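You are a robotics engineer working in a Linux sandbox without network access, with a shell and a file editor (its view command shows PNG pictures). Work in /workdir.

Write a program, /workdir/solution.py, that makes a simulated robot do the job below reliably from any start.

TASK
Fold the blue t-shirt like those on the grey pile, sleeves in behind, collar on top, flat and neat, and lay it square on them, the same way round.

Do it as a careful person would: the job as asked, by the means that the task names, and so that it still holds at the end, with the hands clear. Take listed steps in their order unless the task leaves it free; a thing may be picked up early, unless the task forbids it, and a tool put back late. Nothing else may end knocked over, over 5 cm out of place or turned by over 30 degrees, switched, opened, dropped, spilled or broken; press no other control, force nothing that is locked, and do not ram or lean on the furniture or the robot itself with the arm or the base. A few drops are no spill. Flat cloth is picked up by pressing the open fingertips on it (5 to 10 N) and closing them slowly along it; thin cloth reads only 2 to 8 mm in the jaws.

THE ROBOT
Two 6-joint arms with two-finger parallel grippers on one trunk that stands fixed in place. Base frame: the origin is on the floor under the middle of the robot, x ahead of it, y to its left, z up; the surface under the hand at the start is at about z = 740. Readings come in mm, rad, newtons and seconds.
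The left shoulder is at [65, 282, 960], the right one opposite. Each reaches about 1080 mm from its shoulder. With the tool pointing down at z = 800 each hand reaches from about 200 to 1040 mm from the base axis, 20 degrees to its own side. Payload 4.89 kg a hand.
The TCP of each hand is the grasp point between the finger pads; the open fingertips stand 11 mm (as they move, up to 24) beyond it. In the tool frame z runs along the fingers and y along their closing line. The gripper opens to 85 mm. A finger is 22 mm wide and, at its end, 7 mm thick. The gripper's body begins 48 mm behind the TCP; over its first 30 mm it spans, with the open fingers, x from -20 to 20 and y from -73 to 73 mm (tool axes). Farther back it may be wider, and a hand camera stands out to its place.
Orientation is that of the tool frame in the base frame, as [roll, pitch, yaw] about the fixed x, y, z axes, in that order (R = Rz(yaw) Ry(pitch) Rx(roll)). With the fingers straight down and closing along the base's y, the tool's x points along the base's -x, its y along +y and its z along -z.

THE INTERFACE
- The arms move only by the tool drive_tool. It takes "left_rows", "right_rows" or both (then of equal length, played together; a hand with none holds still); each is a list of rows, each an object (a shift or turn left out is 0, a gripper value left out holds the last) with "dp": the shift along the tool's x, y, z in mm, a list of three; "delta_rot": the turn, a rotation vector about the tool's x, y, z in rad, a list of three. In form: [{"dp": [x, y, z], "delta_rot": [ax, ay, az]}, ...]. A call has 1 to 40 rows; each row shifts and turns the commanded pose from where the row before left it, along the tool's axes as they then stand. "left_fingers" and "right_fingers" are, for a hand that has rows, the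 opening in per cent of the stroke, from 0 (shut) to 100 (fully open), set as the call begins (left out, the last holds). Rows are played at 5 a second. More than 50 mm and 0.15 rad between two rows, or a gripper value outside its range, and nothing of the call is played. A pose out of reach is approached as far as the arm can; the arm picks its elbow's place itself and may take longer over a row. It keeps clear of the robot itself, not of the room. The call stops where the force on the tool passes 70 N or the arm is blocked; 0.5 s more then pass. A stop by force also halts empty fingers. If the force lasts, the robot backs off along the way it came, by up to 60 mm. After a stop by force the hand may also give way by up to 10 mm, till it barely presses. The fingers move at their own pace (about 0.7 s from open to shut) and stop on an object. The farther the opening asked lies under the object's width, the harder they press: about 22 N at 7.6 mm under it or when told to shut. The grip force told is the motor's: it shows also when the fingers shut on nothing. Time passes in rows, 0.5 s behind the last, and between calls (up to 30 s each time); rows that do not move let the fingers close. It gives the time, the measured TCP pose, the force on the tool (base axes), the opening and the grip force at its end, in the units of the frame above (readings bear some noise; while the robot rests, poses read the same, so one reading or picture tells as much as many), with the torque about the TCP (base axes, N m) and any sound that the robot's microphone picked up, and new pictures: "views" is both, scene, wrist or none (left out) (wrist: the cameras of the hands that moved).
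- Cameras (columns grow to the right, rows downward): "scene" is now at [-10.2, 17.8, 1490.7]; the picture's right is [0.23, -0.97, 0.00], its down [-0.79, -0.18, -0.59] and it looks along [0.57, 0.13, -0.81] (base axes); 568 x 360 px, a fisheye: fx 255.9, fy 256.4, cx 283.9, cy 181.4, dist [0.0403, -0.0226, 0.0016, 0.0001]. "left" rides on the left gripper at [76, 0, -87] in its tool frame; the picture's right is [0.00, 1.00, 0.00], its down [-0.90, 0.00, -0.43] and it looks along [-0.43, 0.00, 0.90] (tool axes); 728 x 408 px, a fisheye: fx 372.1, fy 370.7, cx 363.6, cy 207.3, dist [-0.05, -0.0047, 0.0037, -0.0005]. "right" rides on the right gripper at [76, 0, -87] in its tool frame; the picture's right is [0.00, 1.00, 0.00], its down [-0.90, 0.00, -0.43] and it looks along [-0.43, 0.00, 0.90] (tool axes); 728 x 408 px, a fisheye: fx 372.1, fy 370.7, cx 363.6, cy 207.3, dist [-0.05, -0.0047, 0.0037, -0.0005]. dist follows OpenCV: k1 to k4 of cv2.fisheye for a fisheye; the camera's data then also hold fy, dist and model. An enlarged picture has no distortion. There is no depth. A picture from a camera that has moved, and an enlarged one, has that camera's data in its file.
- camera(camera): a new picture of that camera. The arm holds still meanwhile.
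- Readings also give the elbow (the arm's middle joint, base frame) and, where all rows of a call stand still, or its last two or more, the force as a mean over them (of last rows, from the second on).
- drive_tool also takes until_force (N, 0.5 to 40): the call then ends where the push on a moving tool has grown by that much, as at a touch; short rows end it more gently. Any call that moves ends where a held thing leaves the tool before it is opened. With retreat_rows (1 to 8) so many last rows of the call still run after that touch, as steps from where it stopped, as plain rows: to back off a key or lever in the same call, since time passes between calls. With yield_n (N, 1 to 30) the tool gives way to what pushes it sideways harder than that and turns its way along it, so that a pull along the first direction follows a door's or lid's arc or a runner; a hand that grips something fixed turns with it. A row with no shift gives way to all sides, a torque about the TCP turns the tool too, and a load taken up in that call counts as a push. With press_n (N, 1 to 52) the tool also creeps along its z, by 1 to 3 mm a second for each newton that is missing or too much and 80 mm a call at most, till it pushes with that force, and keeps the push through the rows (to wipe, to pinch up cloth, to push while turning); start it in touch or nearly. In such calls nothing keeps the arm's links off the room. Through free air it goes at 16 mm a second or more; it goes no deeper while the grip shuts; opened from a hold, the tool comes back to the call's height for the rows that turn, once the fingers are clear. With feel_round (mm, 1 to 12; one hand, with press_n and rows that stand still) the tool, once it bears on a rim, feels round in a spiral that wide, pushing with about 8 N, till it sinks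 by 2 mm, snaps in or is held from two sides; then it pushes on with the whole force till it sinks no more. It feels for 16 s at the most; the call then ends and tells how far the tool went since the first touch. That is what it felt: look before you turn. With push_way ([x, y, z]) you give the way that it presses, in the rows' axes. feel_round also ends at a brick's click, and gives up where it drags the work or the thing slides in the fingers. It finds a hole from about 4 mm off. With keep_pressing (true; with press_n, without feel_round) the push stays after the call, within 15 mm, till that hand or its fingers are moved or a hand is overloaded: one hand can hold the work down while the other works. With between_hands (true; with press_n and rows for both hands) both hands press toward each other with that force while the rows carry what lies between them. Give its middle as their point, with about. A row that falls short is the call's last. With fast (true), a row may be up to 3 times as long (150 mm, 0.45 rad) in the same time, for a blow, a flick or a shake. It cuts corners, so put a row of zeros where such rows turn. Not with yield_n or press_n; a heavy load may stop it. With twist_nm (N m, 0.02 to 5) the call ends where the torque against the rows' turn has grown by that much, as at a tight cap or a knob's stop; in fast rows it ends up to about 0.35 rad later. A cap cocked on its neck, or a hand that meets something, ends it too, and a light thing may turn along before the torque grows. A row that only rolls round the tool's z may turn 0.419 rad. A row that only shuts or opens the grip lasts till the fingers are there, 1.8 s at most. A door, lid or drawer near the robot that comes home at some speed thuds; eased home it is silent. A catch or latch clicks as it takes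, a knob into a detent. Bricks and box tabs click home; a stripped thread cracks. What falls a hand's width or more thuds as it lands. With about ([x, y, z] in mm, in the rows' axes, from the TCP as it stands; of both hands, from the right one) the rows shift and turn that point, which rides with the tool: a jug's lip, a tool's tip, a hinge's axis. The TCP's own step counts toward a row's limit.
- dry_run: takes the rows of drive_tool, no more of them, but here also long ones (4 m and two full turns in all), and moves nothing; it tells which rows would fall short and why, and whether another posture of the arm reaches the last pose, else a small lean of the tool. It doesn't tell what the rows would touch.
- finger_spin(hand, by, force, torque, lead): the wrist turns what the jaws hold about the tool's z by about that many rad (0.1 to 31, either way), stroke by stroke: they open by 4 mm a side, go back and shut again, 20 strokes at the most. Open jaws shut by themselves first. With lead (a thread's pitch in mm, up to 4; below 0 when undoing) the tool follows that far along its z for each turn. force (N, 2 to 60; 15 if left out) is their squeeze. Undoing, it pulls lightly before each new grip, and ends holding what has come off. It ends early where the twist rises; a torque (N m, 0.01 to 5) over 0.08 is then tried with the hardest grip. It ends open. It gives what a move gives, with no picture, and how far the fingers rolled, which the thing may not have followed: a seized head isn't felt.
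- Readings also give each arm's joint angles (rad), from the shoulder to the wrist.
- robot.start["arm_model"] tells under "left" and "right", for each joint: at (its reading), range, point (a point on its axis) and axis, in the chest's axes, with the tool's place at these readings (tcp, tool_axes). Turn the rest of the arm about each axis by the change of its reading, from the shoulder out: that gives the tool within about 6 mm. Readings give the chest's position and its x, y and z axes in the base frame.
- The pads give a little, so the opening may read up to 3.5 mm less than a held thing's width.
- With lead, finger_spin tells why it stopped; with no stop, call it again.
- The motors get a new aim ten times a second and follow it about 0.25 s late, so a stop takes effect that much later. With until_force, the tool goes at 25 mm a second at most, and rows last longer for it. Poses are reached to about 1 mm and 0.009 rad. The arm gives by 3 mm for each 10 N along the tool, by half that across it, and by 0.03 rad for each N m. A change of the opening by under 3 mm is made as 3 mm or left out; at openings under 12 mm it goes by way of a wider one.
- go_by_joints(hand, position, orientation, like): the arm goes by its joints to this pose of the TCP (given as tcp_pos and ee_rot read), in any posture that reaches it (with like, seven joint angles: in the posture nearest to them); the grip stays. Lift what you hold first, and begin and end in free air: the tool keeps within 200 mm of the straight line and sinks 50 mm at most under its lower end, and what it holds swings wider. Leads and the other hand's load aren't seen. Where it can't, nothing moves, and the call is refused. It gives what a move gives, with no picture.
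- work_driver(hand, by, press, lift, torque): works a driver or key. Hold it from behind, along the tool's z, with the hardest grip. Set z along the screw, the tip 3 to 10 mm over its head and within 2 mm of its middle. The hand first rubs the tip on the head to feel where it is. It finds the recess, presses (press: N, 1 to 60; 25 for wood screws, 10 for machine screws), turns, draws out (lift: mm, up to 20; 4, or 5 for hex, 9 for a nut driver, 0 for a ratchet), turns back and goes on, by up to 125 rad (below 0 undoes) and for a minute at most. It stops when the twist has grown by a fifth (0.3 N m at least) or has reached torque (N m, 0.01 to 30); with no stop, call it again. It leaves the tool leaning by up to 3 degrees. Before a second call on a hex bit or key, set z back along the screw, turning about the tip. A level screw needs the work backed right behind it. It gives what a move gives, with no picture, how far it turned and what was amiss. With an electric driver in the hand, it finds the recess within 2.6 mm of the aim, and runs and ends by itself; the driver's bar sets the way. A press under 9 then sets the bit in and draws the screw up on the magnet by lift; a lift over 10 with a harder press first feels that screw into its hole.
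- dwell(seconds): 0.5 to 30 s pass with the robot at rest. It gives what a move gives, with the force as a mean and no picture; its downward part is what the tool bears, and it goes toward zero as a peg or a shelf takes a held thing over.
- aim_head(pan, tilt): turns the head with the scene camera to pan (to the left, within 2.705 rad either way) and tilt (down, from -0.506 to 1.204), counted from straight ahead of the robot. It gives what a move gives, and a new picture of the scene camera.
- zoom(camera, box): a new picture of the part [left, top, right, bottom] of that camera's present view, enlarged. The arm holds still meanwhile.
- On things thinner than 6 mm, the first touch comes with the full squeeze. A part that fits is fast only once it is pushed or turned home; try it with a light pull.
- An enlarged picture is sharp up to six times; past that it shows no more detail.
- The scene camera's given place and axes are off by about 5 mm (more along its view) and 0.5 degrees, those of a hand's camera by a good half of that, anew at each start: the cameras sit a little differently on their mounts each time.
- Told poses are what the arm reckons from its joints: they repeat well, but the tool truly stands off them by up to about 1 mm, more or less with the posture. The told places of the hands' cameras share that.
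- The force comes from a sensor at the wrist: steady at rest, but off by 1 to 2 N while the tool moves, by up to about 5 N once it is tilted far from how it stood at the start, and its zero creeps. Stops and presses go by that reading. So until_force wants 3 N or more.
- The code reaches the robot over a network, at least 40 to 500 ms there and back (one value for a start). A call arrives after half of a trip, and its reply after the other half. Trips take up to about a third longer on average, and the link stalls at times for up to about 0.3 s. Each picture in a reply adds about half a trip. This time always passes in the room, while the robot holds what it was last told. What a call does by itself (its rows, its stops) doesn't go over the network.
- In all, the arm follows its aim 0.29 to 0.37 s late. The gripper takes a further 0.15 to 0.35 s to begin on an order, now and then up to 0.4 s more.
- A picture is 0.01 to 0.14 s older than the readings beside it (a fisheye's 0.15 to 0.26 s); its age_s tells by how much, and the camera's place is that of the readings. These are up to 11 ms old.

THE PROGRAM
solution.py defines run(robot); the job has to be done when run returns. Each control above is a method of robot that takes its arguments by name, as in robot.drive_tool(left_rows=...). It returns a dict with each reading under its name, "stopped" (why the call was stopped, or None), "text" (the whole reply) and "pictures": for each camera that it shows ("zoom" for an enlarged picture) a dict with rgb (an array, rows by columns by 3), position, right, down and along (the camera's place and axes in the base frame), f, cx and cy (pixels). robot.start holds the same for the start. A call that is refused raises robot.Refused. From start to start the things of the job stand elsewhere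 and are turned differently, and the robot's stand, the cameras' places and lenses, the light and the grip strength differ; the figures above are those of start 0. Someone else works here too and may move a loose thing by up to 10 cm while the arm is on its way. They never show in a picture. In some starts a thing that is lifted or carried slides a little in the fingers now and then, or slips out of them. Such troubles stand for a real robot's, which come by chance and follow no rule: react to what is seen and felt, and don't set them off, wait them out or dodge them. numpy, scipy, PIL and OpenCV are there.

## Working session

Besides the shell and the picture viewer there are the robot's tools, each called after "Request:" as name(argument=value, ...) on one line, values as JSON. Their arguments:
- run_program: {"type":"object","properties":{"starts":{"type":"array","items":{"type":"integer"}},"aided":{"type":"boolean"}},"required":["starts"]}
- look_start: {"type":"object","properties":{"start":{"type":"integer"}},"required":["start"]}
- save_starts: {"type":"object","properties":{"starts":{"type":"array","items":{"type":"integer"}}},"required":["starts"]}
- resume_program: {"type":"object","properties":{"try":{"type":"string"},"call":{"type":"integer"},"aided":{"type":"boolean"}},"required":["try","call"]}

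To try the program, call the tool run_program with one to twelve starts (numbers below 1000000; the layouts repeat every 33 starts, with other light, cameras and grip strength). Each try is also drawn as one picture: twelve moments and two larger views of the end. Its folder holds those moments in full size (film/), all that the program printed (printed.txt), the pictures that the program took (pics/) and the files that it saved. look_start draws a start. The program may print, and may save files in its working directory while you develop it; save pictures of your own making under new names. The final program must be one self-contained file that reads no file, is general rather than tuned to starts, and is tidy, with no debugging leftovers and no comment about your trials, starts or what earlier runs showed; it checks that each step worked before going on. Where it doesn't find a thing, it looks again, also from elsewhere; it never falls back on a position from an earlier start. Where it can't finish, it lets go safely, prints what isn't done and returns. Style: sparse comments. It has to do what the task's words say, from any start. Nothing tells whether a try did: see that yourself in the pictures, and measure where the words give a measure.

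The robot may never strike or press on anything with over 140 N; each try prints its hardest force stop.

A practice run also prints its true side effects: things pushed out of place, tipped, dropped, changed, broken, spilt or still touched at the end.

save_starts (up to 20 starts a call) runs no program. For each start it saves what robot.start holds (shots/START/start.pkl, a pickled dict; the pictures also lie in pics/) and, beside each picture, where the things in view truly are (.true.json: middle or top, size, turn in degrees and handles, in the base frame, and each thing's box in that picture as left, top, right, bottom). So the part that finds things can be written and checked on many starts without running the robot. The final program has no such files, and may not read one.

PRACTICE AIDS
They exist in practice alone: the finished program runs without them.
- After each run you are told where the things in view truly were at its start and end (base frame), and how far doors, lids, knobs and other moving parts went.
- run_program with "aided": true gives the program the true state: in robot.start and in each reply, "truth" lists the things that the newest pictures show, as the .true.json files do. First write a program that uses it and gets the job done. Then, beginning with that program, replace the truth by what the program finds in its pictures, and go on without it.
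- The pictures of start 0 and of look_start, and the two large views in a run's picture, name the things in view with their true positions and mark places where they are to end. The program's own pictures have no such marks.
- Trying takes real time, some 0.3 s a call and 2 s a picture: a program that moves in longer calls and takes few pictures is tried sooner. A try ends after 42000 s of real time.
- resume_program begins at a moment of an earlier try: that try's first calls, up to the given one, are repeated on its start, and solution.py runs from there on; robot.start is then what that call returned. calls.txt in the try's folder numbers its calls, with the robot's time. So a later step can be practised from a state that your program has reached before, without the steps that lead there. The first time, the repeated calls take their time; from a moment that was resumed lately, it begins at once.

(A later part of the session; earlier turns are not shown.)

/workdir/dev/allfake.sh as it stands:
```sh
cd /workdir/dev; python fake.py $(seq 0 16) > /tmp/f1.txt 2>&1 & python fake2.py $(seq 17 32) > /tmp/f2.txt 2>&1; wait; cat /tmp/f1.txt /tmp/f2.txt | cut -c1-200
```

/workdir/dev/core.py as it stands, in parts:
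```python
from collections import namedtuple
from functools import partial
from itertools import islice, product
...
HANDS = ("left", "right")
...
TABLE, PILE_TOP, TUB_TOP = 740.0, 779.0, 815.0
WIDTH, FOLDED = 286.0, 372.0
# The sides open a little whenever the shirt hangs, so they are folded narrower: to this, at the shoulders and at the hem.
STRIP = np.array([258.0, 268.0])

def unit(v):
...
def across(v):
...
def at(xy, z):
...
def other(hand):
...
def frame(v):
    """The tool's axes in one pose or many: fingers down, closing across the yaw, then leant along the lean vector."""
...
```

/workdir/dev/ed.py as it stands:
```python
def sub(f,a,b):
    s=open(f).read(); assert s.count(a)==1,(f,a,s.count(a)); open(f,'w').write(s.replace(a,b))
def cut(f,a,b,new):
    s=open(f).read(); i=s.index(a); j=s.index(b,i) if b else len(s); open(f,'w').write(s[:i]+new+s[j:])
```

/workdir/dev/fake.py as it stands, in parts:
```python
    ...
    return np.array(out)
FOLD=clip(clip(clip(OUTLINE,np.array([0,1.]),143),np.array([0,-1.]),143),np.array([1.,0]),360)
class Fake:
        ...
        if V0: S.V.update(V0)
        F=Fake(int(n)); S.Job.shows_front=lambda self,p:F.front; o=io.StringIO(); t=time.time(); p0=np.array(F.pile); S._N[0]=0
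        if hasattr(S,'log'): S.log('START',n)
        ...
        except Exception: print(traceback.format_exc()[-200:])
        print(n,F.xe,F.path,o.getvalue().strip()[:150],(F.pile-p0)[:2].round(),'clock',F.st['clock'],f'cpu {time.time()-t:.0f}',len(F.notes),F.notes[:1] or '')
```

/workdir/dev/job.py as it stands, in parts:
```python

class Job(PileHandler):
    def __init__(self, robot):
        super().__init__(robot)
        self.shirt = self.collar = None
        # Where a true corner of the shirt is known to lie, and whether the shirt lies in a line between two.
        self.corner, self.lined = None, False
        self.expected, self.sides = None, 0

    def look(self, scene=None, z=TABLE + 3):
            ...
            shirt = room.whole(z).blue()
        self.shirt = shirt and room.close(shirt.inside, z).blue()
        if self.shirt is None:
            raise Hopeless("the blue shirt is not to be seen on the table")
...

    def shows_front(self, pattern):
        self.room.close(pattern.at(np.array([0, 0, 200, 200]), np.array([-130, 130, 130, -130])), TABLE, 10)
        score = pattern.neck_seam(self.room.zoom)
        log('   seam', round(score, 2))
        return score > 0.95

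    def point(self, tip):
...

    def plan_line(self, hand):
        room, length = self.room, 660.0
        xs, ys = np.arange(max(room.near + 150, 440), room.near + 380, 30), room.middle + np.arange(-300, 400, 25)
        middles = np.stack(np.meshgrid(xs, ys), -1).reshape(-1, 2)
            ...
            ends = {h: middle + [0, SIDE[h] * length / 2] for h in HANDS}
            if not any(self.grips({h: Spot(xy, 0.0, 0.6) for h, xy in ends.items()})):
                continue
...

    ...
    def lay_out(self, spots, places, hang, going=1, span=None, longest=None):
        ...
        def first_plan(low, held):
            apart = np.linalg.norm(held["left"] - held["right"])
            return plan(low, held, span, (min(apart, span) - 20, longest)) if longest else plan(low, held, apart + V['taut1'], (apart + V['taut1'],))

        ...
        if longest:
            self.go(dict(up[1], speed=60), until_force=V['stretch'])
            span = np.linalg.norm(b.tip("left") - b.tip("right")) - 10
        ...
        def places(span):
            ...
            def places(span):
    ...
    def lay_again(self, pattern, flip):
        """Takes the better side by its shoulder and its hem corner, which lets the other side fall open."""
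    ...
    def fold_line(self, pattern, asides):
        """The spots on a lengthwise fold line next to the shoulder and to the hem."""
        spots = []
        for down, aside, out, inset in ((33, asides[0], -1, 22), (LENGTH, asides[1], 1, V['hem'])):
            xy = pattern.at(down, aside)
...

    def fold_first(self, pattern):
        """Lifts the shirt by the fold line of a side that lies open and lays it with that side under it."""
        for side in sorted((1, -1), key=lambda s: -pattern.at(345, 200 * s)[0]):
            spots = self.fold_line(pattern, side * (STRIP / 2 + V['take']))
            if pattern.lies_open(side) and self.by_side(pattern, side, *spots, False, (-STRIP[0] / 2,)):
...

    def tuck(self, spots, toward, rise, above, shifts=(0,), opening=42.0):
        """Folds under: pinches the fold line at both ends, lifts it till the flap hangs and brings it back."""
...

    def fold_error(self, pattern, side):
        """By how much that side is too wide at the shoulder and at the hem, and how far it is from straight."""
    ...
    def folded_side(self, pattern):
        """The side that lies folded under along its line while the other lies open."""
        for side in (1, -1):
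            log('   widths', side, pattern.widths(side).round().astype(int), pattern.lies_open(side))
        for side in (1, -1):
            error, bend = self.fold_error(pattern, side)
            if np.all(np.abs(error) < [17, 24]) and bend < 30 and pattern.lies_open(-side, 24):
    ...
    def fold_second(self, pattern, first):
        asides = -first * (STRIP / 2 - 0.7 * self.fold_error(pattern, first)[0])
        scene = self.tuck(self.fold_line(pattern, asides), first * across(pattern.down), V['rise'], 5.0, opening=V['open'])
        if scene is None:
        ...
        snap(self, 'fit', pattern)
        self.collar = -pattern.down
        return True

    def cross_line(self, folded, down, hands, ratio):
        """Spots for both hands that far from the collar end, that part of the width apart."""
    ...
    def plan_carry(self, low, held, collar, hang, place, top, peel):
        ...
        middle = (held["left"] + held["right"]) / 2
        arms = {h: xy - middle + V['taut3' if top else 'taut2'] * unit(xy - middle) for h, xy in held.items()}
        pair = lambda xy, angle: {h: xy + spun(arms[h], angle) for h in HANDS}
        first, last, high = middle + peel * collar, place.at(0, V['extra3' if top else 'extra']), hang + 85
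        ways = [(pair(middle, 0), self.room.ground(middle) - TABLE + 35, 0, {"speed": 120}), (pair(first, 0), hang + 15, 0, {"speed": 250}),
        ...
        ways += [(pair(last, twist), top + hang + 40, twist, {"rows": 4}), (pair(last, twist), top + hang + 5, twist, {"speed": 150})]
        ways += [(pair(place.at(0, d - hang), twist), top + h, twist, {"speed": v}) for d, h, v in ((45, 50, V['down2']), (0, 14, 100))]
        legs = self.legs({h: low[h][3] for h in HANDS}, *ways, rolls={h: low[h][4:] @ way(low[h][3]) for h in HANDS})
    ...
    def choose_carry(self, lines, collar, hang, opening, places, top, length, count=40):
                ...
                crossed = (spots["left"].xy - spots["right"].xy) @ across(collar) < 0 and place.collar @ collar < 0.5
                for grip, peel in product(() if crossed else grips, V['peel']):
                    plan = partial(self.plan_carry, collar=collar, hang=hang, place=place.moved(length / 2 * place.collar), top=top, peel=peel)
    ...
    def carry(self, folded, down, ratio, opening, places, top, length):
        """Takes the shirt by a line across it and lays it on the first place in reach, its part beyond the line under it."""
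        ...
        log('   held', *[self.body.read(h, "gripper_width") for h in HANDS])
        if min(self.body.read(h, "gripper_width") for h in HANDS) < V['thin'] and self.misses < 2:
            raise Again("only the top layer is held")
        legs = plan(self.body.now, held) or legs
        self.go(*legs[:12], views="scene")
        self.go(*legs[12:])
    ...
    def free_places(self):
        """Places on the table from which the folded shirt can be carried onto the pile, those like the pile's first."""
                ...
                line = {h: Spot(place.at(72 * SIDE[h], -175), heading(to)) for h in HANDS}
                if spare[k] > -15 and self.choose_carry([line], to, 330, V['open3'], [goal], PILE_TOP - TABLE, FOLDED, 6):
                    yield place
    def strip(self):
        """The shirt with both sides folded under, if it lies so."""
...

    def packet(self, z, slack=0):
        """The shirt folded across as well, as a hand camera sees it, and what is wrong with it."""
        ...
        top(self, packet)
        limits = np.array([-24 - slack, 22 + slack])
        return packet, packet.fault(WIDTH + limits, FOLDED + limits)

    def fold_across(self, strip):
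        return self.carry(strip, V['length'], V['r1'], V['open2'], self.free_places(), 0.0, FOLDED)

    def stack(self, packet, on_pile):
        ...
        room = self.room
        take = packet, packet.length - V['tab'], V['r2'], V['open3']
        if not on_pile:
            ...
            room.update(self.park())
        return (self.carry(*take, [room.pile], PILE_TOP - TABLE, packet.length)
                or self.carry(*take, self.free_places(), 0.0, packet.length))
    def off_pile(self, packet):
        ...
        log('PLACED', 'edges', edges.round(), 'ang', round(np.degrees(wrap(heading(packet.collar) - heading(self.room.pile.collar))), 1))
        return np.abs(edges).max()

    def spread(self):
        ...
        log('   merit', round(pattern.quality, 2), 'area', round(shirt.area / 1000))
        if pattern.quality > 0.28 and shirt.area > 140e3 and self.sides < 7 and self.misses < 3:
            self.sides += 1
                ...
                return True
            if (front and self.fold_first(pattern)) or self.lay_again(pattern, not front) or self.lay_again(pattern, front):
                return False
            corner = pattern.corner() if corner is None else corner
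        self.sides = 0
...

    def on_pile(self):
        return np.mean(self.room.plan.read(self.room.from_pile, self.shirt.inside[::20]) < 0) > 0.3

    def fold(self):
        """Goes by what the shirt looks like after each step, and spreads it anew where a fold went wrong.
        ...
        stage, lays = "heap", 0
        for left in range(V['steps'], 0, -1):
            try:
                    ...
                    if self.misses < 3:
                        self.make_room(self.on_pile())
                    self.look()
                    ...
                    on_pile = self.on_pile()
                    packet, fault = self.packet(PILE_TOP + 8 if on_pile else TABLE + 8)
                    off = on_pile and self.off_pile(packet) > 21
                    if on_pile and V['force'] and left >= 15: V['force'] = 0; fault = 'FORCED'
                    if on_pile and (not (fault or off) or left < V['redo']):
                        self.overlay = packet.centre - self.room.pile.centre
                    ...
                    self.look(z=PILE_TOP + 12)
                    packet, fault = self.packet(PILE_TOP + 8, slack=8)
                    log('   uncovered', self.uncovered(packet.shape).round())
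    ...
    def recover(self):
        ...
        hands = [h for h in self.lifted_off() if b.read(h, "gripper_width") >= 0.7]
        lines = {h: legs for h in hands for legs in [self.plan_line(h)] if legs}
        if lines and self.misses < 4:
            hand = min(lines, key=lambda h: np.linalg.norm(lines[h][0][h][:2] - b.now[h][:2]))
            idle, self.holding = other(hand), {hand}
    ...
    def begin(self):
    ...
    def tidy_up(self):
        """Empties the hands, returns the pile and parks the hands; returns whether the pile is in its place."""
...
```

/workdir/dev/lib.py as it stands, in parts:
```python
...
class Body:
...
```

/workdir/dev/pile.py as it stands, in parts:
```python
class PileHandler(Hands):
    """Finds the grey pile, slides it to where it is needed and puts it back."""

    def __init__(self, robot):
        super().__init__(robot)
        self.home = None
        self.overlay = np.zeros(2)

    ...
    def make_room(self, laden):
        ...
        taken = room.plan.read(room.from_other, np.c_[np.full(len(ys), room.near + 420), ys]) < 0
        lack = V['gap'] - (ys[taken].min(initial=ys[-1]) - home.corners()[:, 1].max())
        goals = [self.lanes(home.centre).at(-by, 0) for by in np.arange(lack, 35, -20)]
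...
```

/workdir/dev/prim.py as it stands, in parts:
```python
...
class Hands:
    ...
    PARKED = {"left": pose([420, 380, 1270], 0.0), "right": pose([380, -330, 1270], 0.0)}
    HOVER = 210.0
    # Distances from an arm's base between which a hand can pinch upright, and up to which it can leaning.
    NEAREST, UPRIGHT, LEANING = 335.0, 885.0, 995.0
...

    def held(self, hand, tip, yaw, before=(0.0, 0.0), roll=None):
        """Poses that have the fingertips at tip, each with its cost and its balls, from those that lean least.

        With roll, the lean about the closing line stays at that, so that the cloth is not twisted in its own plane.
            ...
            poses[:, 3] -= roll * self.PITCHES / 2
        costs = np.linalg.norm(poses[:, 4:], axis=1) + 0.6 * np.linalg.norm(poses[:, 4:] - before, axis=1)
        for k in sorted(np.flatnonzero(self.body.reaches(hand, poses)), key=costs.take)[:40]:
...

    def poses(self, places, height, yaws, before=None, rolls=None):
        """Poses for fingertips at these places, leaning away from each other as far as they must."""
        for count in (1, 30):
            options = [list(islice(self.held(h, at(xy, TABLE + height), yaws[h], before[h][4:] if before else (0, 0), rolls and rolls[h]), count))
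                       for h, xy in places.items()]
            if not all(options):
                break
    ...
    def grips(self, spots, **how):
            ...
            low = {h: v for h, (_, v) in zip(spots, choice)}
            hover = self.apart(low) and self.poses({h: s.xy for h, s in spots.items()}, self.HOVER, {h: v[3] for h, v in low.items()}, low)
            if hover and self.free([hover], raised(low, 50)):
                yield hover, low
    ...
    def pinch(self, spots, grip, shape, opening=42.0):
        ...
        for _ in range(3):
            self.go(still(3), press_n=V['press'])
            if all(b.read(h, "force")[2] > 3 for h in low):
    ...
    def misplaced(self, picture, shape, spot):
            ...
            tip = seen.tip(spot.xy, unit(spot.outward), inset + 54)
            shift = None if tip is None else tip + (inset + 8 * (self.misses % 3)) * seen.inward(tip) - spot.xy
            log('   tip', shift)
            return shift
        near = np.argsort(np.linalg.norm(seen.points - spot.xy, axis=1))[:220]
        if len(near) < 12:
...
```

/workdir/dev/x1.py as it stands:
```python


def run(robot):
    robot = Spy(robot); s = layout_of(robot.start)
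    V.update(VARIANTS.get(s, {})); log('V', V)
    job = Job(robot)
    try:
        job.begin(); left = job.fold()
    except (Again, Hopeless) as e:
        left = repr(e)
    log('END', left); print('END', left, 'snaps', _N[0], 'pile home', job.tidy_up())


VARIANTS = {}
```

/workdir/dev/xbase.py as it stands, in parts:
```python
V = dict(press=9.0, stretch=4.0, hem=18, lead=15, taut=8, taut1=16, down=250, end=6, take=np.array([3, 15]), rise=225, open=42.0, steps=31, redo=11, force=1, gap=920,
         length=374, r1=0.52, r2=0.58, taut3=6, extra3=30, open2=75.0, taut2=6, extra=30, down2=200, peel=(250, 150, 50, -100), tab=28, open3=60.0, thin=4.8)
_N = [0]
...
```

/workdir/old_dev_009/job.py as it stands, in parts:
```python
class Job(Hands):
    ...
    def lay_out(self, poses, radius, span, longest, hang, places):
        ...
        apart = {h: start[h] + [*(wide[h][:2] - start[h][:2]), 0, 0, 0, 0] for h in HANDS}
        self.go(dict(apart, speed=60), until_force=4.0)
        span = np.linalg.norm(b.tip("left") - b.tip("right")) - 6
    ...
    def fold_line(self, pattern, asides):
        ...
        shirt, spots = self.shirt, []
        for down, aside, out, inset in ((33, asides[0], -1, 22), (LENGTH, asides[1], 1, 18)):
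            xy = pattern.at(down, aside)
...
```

```bash
cd /workdir/dev && python - <<'E'
from ed import sub,cut
sub('core.py','STRIP = np.array([258.0, 268.0])','STRIP = np.array([241.0, 258.0])')

# hover that looks at the spot
sub('prim.py','''    def held(self, hand, tip, yaw, before=(0.0, 0.0), roll=None):
        """Poses that have the fingertips at tip, each with its cost and its balls, from those that lean least.
''','''    def held(self, hand, tip, yaw, before, roll, back):
        """Poses that point the fingers at tip from that far back, each with its cost and its balls, from those that lean least.
''')
sub('prim.py','''        costs = np.linalg.norm(poses[:, 4:], axis=1)''','''        poses[:, :3] -= back * frame(poses)[..., 2]
        costs = np.linalg.norm(poses[:, 4:], axis=1)''')
sub('prim.py','def poses(self, places, height, yaws, before=None, rolls=None):','def poses(self, places, height, yaws, before=None, rolls=None, back=0.0):')
sub('prim.py','''            options = [list(islice(self.held(h, at(xy, TABLE + height), yaws[h], before[h][4:] if before else (0, 0), rolls and rolls[h]), count))
                       for h, xy in places.items()]
''','''            options = [self.held(h, at(xy, TABLE + height), yaws[h], before[h][4:] if before else (0, 0), rolls and rolls[h], back)
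                       for h, xy in places.items()]
            options = [list(islice(each, count)) for each in options]
''')
sub('prim.py','''            hover = self.apart(low) and self.poses({h: s.xy for h, s in spots.items()}, self.HOVER, {h: v[3] for h, v in low.items()}, low)
''','''            places, yaws = {h: s.xy for h, s in spots.items()}, {h: v[3] for h, v in low.items()}
            hover = self.apart(low) and self.poses(places, 0, yaws, low, back=self.HOVER)
''')
s=open('prim.py').read().replace("V['press']","self.PRESS").replace("    HOVER = 210.0\n","    HOVER, PRESS = 210.0, 9.0\n"); open('prim.py','w').write(s)
sub('prim.py','''            shift = None if tip is None else tip + (inset + 8 * (self.misses % 3)) * seen.inward(tip) - spot.xy
            log('   tip', shift)
            return shift
''','''            log('   tip', tip)
            return None if tip is None else tip + (inset + 8 * (self.misses % 3)) * seen.inward(tip) - spot.xy
''')
sub('pile.py',"V['gap']","self.GAP")
sub('pile.py','''    """Finds the grey pile, slides it to where it is needed and puts it back."""

''','''    """Finds the grey pile, slides it to where it is needed and puts it back."""

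    # The stretch of table that the flat shirt and the hands at its ends need.
    GAP = 920.0

''')

f='job.py'
sub(f,'''class Job(PileHandler):
''','''class Job(PileHandler):
    """Spreads the heap, folds the sides and then the lower half under, and lays the shirt on the pile."""

    # The steps allowed in all, and those that it takes to fold the shirt anew.
    STEPS, REFOLD = 60, 12

''')
sub(f,'''        self.shirt = shirt and room.close(shirt.inside, z).blue()
''','''        if shirt and z < PILE_TOP and self.on_pile(shirt, 0.55):
            z = PILE_TOP + 12
            shirt = room.whole(z).blue()
        self.shirt = shirt and room.close(shirt.inside, z).blue()
''')
sub(f,'''    def on_pile(self):
        return np.mean(self.room.plan.read(self.room.from_pile, self.shirt.inside[::20]) < 0) > 0.3
''','''    def on_pile(self, shirt, share=0.3):
        room = self.room
        return room.pile is not None and np.mean(room.plan.read(room.from_pile, shirt.inside[::20]) < 0) > share
''')
s=open(f).read().replace('self.on_pile()','self.on_pile(self.shirt)'); open(f,'w').write(s)
sub(f,'''        score = pattern.neck_seam(self.room.zoom)
        log('   seam', round(score, 2))
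        return score > 0.95
''','''        log('   seam', round(pattern.neck_seam(self.room.zoom), 2))
        return pattern.neck_seam(self.room.zoom) > 0.95
''')
sub(f,'''    def plan_line(self, hand):
        room, length = self.room, 660.0
''','''    def plan_line(self, hand, length=660.0):
        """Legs that let the shirt hang from one hand and lay it along the table or, with no length, in a heap."""
        room = self.room
''')
sub(f,'''            if not any(self.grips({h: Spot(xy, 0.0, 0.6) for h, xy in ends.items()})):''','''            if length and not any(self.grips({h: Spot(xy, 0.0, 0.6) for h, xy in ends.items()})):''')
sub(f,'''        lines = {h: legs for h in hands for legs in [self.plan_line(h)] if legs}
        if lines and self.misses < 4:
''','''        lines = {h: self.misses < 4 and self.plan_line(h) or self.plan_line(h, 0.0) for h in hands}
        lines = {h: legs for h, legs in lines.items() if legs}
        if lines and self.misses < 7:
''')
sub(f,"plan(low, held, apart + V['taut1'], (apart + V['taut1'],))","plan(low, held, apart + 16, (apart + 16,))")
sub(f,"until_force=V['stretch']","until_force=4.0")
sub(f,"(LENGTH, asides[1], 1, V['hem'])","(LENGTH, asides[1], 1, 18)")
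sub(f,"side * (STRIP / 2 + V['take'])","side * (STRIP / 2 + [-1, 15])")
cut(f,'    def tuck(self','    def fold_error','''    def tuck(self, spots, toward):
        """Folds under: pinches the fold line at both ends, lifts it till the flap hangs and brings it back."""
        def plan(low, held):
            taut = {h: xy + 8 * unit(xy - held[other(h)]) for h, xy in held.items()}
            ways = ((20, 30, {"speed": 150}), (235, 225, {"speed": 300}), (235, 225, {"rows": 2}),
                    (190, 200, {"speed": 200}), (30, 45, {"speed": 250}), (6, 8, {"speed": 110}))
            legs = self.legs({h: low[h][3] for h in HANDS},
                             *(({h: xy + by * toward for h, xy in taut.items()}, height, 0, pace) for by, height, pace in ways))
            return legs if legs and self.free(legs, low) else None

        order = HANDS if spots[0].xy[1] > spots[1].xy[1] else HANDS[::-1]
        for hands in (order, order[::-1]):
            both = dict(zip(hands, spots))
            for grip in islice(self.grips(both), 6):
                legs = plan(grip[1], {h: s.xy for h, s in both.items()})
                if legs:
                    log('   tuck', *[s.xy for s in spots], hands)
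                    held = self.pinch(both, grip, self.shirt)
                    legs = plan(self.body.now, held) or legs
                    self.go(*legs[:3])
                    self.go(*legs[3:])
                    self.look(self.let_go(), TABLE + 6)
                    return True
        return False

''')
sub(f,'''        for side in (1, -1):
            log('   widths', side, pattern.widths(side).round().astype(int), pattern.lies_open(side))
        for side in (1, -1):
''','''        for side in (1, -1):
            log('   widths', side, pattern.widths(side).round().astype(int), pattern.lies_open(side))
''')
cut(f,"        scene = self.tuck(","    def cross_line",'''        self.collar = -pattern.down
        return self.tuck(self.fold_line(pattern, asides), first * across(pattern.down))

''')
sub(f,"V['taut3' if top else 'taut2']","6")
sub(f,"V['extra3' if top else 'extra']","30")
sub(f,"V['down2']","200")
sub(f,"V['peel']","(250, 150, 50, -100)")
sub(f,"V['thin']","4.8")
sub(f,'''self.go(*legs[:12], views="scene")''','''self.go(*legs[:12])''')
sub(f,"to, 330, V['open3'], [goal]","to, 330, 60.0, [goal]")
sub(f,"self.carry(strip, V['length'], V['r1'], V['open2'], self.free_places(), 0.0, FOLDED)","self.carry(strip, FOLDED + 2, 0.52, 75.0, self.free_places(), 0.0, FOLDED)")
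sub(f,"packet, packet.length - V['tab'], V['r2'], V['open3']","packet, packet.length - 28, 0.58, 60.0")
sub(f,'''        return (self.carry(*take, [room.pile], PILE_TOP - TABLE, packet.length)''','''        # The cloth comes to lie a little ahead of where it is aimed.
        return (self.carry(*take, [room.pile.moved(-12 * room.pile.collar)], PILE_TOP - TABLE, packet.length)''')
sub(f,'''    def packet(self, z, slack=0):''','''    def packet(self, z, width=WIDTH, slack=0):''')
sub(f,'''packet.fault(WIDTH + limits, FOLDED + limits)''','''packet.fault(width + limits, FOLDED + limits)''')
sub(f,"limits = np.array([-24 - slack, 22 + slack])","limits = np.array([-22 - slack, 22 + slack])")
sub(f,"self.packet(PILE_TOP + 8 if on_pile else TABLE + 8)","self.packet(PILE_TOP + 8) if on_pile else self.packet(TABLE + 8, WIDTH - 10, 3)")
sub(f,"slack=8)","slack=14)")
sub(f,"shirt.area > 140e3 and self.sides < 7 and self.misses < 3:","shirt.area > 140e3 and self.misses < 3:")
sub(f,'''            if (front and self.fold_first(pattern)) or self.lay_again(pattern, not front) or self.lay_again(pattern, front):
                return False
''','''            if front and self.sides < 11 and self.fold_first(pattern):
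                return False
            if self.sides < 8 and (self.lay_again(pattern, not front) or self.lay_again(pattern, front)):
                return False
''')
sub(f,"                    if on_pile and V['force'] and left >= 15: V['force'] = 0; fault = 'FORCED'\n","")
s=open(f).read().replace("V['steps']","self.STEPS").replace("V['redo']","self.REFOLD"); open(f,'w').write(s)
E
grep -n "V\[" *.py | grep -v "^x\|^fake\|^lib\|^fview\|^re\|^why\|^e[0-9]" | head; sed -n '/def spread/,$p' job.py
```

```text
    def spread(self):
        """One step toward a shirt that lies front up with both sides folded under; returns whether that was the last."""
        shirt, pattern = self.shirt, Pattern(self.shirt, self.room.near, self.expected)
        corner, lined = self.corner, self.lined
        log('   expected', self.expected, pattern.origin, pattern.angle)
        self.corner, self.lined, self.expected = None, False, None
        snap(self, 'fit', pattern)
        log('   merit', round(pattern.quality, 2), 'area', round(shirt.area / 1000))
        if pattern.quality > 0.28 and shirt.area > 140e3 and self.misses < 3:
            self.sides += 1
            front, first = self.shows_front(pattern), self.folded_side(pattern)
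            if front and first and abs(pattern.down[1]) > 0.9 and self.fold_second(pattern, first):
                return True
            if front and self.sides < 11 and self.fold_first(pattern):
                return False
            if self.sides < 8 and (self.lay_again(pattern, not front) or self.lay_again(pattern, front)):
                return False
            corner = pattern.corner() if corner is None else corner
        self.sides = 0
        try:
            if not (lined and self.misses < 2 and self.by_ends()):
                self.line_out(corner)
        except Again:
            if not self.lifted_off():
                self.corner, self.lined = corner, lined
            raise
        return False

    def lifted_off(self):
        return [h for h in self.holding if self.body.now[h][2] > TABLE + 150]

    def on_pile(self, shirt, share=0.3):
        room = self.room
        return room.pile is not None and np.mean(room.plan.read(room.from_pile, shirt.inside[::20]) < 0) > share

    def fold(self):
        """Goes by what the shirt looks like after each step, and spreads it anew where a fold went wrong.

        Returns what is left undone, if anything.
        """
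        stage, lays = "heap", 0
        for left in range(self.STEPS, 0, -1):
            try:
                if self.misses:
                    self.recover()
                if stage == "heap":
                    if self.home is None:
                        self.find_pile()
                    if self.misses < 3:
                        self.make_room(self.on_pile(self.shirt))
                    self.look()
                    stage, lays = "loose", 0
                elif stage == "loose":
                    stage = "strip" if self.spread() else "loose"
                elif stage == "strip":
                    strip = self.misses < 5 and self.strip()
                    stage = "folded" if strip and self.fold_across(strip) else "loose"
                elif stage == "folded":
                    on_pile = self.on_pile(self.shirt)
                    packet, fault = self.packet(PILE_TOP + 8) if on_pile else self.packet(TABLE + 8, WIDTH - 10, 3)
                    off = on_pile and self.off_pile(packet) > 21
                    if on_pile and (not (fault or off) or left < self.REFOLD):
                        self.overlay = packet.centre - self.room.pile.centre
                        stage, flaw = "stacked", fault or off and "it does not lie square on the pile"
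                    elif (fault and left >= self.REFOLD) or lays > 2 or self.misses > 4 or not self.stack(packet, on_pile):
                        log('REDO', fault)
                        stage = "heap"
                    else:
                        lays += 1
                else:
                    self.slide(self.home.centre, laden=True)
                    self.look(z=PILE_TOP + 12)
                    packet, fault = self.packet(PILE_TOP + 8, slack=14)
                    log('   uncovered', self.uncovered(packet.shape).round())
                    if np.linalg.norm(self.uncovered(packet.shape)) > 30:
                        fault = "it has slid on the pile"
                    if not fault or left < self.REFOLD:
                        return flaw or fault
                    stage = "heap"
                self.misses = 0
            except (Again, ValueError, self.robot.Refused) as trouble:
                log('AGAIN', trouble, *([] if isinstance(trouble, Again) else ['CRASH', __import__('traceback').format_exc()]))
                self.misses += 1
        return "it could not be folded and laid on the pile"

    def recover(self):
        """Puts down what the hands still hold and looks again."""
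        b = self.body
        hands = [h for h in self.lifted_off() if b.read(h, "gripper_width") >= 0.7]
        lines = {h: self.misses < 4 and self.plan_line(h) or self.plan_line(h, 0.0) for h in hands}
        lines = {h: legs for h, legs in lines.items() if legs}
        if lines and self.misses < 7:
            hand = min(lines, key=lambda h: np.linalg.norm(lines[h][0][h][:2] - b.now[h][:2]))
            idle, self.holding = other(hand), {hand}
            b.play(b.paths([{idle: b.now[idle], "rows": 3}, {idle: self.aside(idle)}]), **{idle + "_fingers": 50})
            self.lay_line(hand, lines[hand])
            return
        if hands:
            b.play(b.paths([{h: np.r_[b.now[h][:2], TABLE + 140, b.now[h][3:]] for h in hands}]), until_force=15)
        self.holding = {h for h in HANDS if h in hands or b.now[h][2] < TABLE + 150}
        self.look(self.let_go(60.0) if self.holding else None)

    def begin(self):
        self.body.play(self.body.paths([self.PARKED]))
        self.look(self.room.survey())

    def tidy_up(self):
        """Empties the hands, returns the pile and parks the hands; returns whether the pile is in its place."""
        placed = True
        for attempt in range(3 if self.home else 0):
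            try:
                if self.holding or attempt:
                    self.recover()
                placed = self.slide(self.home.centre, self.on_pile(self.shirt))
                break
            except (Again, Hopeless, ValueError, self.robot.Refused):
                placed = False
        self.park()
        return placed
```

```bash
cd /workdir/dev && python - <<'E'
from ed import sub,cut
f='job.py'
sub(f,"FOLDED + 2, 0.52, 75.0","FOLDED + 2, 0.54, 75.0")
sub(f,'''                        log('REDO', fault)
''','''                        print("Folding anew:", fault or "it cannot be laid square on the pile")
                        log('REDO', fault)
''')
sub(f,'''                        return flaw or fault
                    stage = "heap"
''','''                        return flaw or fault
                    print("Folding anew:", fault)
                    stage = "heap"
''')
sub(f,'''                self.misses += 1
''','''                print("Trying again:", trouble)
                self.misses += 1
''')
sub(f,'''        return np.abs(edges).max()
''','''        print(f"On the pile: {np.ptp(aside):.0f} x {np.ptp(along):.0f} mm, edges within {np.abs(edges).max():.0f} mm of the pile's")
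        return np.abs(edges).max()
''')
sub('core.py','from collections import namedtuple\n','''"""Folds the blue t-shirt like those on the grey pile and lays it square on them.

The heap is hung from its corners until it lies flat and front up. Both sides and then the lower half are folded under,
and the folded shirt is carried onto the pile, which is slid aside or into reach meanwhile and then put back.
Lengths are in mm, angles in rad and forces in N.
"""
from collections import namedtuple
''')
open('main.py','w').write('''

def run(robot):
    job = Job(robot)
    try:
        job.begin()
        undone = job.fold()
    except (Again, Hopeless, ValueError, robot.Refused) as trouble:
        undone = str(trouble)
    if not job.tidy_up():
        print("Not done: the grey pile is not back in its place")
    print(f"Not done with the blue shirt: {undone}" if undone else "The blue shirt lies folded on the pile")
''')
open('clean.py','w').write('''"""Builds the final solution.py: the dev sources without their logging."""
import re,ast
s=''.join(open(f'/workdir/dev/{n}.py').read() for n in 'core body vis room prim pile job main'.split())
drop=set()
for n in ast.walk(ast.parse(s)):
    if isinstance(n,ast.Expr) and isinstance(n.value,ast.Call) and getattr(n.value.func,'id','') in ('log','snap','top'): drop|=set(range(n.lineno,n.end_lineno+1))
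s=''.join(l for k,l in enumerate(s.splitlines(True),1) if k not in drop)
ast.parse(s); assert not re.search(r"\\b(log|snap|V)[(\\[]",s.replace('np.log','')); open('/workdir/solution.py','w').write(s); print(len(s.splitlines()),'lines; longest',max(map(len,s.splitlines())))
''')
for g in ('fake.py','fake2.py'):
    sub(g,"; S._N[0]=0","; getattr(S,'_N',[0])[0]=0")
    sub(g,"o.getvalue().strip()[:150]","o.getvalue().strip().replace('\\n','|').replace('The blue shirt lies folded on the pile','OK')[-110:]")
    sub(g,"np.array([0,1.]),143),np.array([0,-1.]),143),np.array([1.,0]),360)","np.array([0,1.]),143),np.array([0,-1.]),143),np.array([1.,0]),360)")
E
sh mk.sh x1.py; python clean.py && python -m pyflakes ../solution.py 2>&1 | head; time sh allfake.sh
```

```text
1602 lines; longest 157
python3.13: No module named pyflakes
0 200 llfffsp.Pp. On the pile: 289 x 362 mm, edges within 15 mm of the pile's|OK [ 0. -3.] clock 215.0 cpu 9 0 
1 250 llfffsp.Pp. On the pile: 289 x 362 mm, edges within 15 mm of the pile's|OK [ 0. -2.] clock 219.0 cpu 9 0 
2 250 .llfffsp.Pp. On the pile: 290 x 362 mm, edges within 15 mm of the pile's|OK [ 0. -2.] clock 225.8 cpu 9 0 
3 500 .llfffsp.Pp. On the pile: 291 x 364 mm, edges within 14 mm of the pile's|OK [-6. -3.] clock 251.5 cpu 15 0 
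4 400 .llfffsp.Pp. On the pile: 290 x 363 mm, edges within 15 mm of the pile's|OK [ 0. -3.] clock 227.2 cpu 9 0 
5 550 .llfffsp.Pp. On the pile: 291 x 364 mm, edges within 15 mm of the pile's|OK [-7. -2.] clock 263.0 cpu 9 0 
6 250 .llfffsp.Pp. On the pile: 289 x 362 mm, edges within 15 mm of the pile's|OK [ 0. -2.] clock 225.2 cpu 9 0 
7 200 .llfffsp.Pp. On the pile: 291 x 363 mm, edges within 15 mm of the pile's|OK [ 0. -2.] clock 226.4 cpu 9 0 
8 300 .llfffsp.Pp. On the pile: 290 x 362 mm, edges within 15 mm of the pile's|OK [ 0. -3.] clock 227.6 cpu 9 0 
9 400 .llfffsp.Pp. On the pile: 289 x 362 mm, edges within 15 mm of the pile's|OK [-0. -3.] clock 228.8 cpu 9 0 
10 250 .llfffsp.Pp. On the pile: 291 x 362 mm, edges within 15 mm of the pile's|OK [ 0. -3.] clock 227.0 cpu 10 0 
11 300 .llfffsp.Pp. On the pile: 289 x 362 mm, edges within 15 mm of the pile's|OK [ 0. -3.] clock 226.6 cpu 10 0 
12 300 .llfffsp.Pp. On the pile: 289 x 362 mm, edges within 15 mm of the pile's|OK [ 0. -3.] clock 226.4 cpu 9 0 
13 450 .llfffsp.Pp. On the pile: 289 x 362 mm, edges within 15 mm of the pile's|OK [-8. -2.] clock 251.0 cpu 10 0 
14 300 .llfffsp.Pp. On the pile: 289 x 362 mm, edges within 15 mm of the pile's|OK [ 0. -3.] clock 223.6 cpu 10 0 
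15 450 .llfffsp.Pp. On the pile: 290 x 362 mm, edges within 16 mm of the pile's|OK [ 0. -2.] clock 227.4 cpu 7 0 
16 400 .llfffsp.Pp. On the pile: 290 x 362 mm, edges within 15 mm of the pile's|OK [ 0. -4.] clock 224.4 cpu 8 0 
17 250 .llfffsp.Pp. On the pile: 290 x 363 mm, edges within 15 mm of the pile's|OK [ 0. -3.] clock 224.2 cpu 9 0 
18 300 .llfffsp.Pp. On the pile: 290 x 362 mm, edges within 15 mm of the pile's|OK [ 0. -3.] clock 226.4 cpu 9 0 
19 300 .llfffsp.Pp. On the pile: 290 x 363 mm, edges within 15 mm of the pile's|OK [ 0. -2.] clock 224.6 cpu 9 0 
20 250 .llfffsp.Pp. On the pile: 289 x 363 mm, edges within 15 mm of the pile's|OK [ 0. -3.] clock 222.6 cpu 9 0 
21 450 llfffsp.Pp. On the pile: 289 x 362 mm, edges within 16 mm of the pile's|OK [-8. -3.] clock 237.6 cpu 9 0 
22 400 .llfffsp.Pp. On the pile: 290 x 362 mm, edges within 15 mm of the pile's|OK [ 0. -2.] clock 226.2 cpu 9 0 
23 300 .llfffsp.Pp. On the pile: 290 x 361 mm, edges within 15 mm of the pile's|OK [ 0. -2.] clock 224.0 cpu 9 0 
24 200 .llfffsp.Pp. On the pile: 290 x 361 mm, edges within 16 mm of the pile's|OK [ 0. -3.] clock 227.2 cpu 9 0 
25 250 .llfffsp.Pp On the pile: 289 x 363 mm, edges within 15 mm of the pile's|OK [0. 1.] clock 211.4 cpu 11 0 
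26 300 .llfffsp.Pp. On the pile: 289 x 362 mm, edges within 15 mm of the pile's|OK [ 0. -3.] clock 226.8 cpu 9 0 
27 400 .llfffsp.Pp. On the pile: 288 x 363 mm, edges within 15 mm of the pile's|OK [ 0. -3.] clock 231.1 cpu 8 0 
28 350 llfffsp.Pp. On the pile: 289 x 362 mm, edges within 16 mm of the pile's|OK [ 0. -4.] clock 211.0 cpu 9 0 
29 400 .llfffsp.Pp. On the pile: 289 x 362 mm, edges within 14 mm of the pile's|OK [ 0. -4.] clock 229.8 cpu 9 0 
30 550 .llfffsp.Pp. On the pile: 291 x 364 mm, edges within 15 mm of the pile's|OK [-6. -3.] clock 253.6 cpu 46 0 
31 500 .llfffsp.Pp. On the pile: 290 x 364 mm, edges within 15 mm of the pile's|OK [-7. -5.] clock 256.4 cpu 8 0 
32 200 .llfffsp.Pp. On the pile: 289 x 362 mm, edges within 15 mm of the pile's|OK [ 0. -3.] clock 226.2 cpu 9 0 
real	3m3.414s
user	5m37.058s
sys	0m0.894s
```

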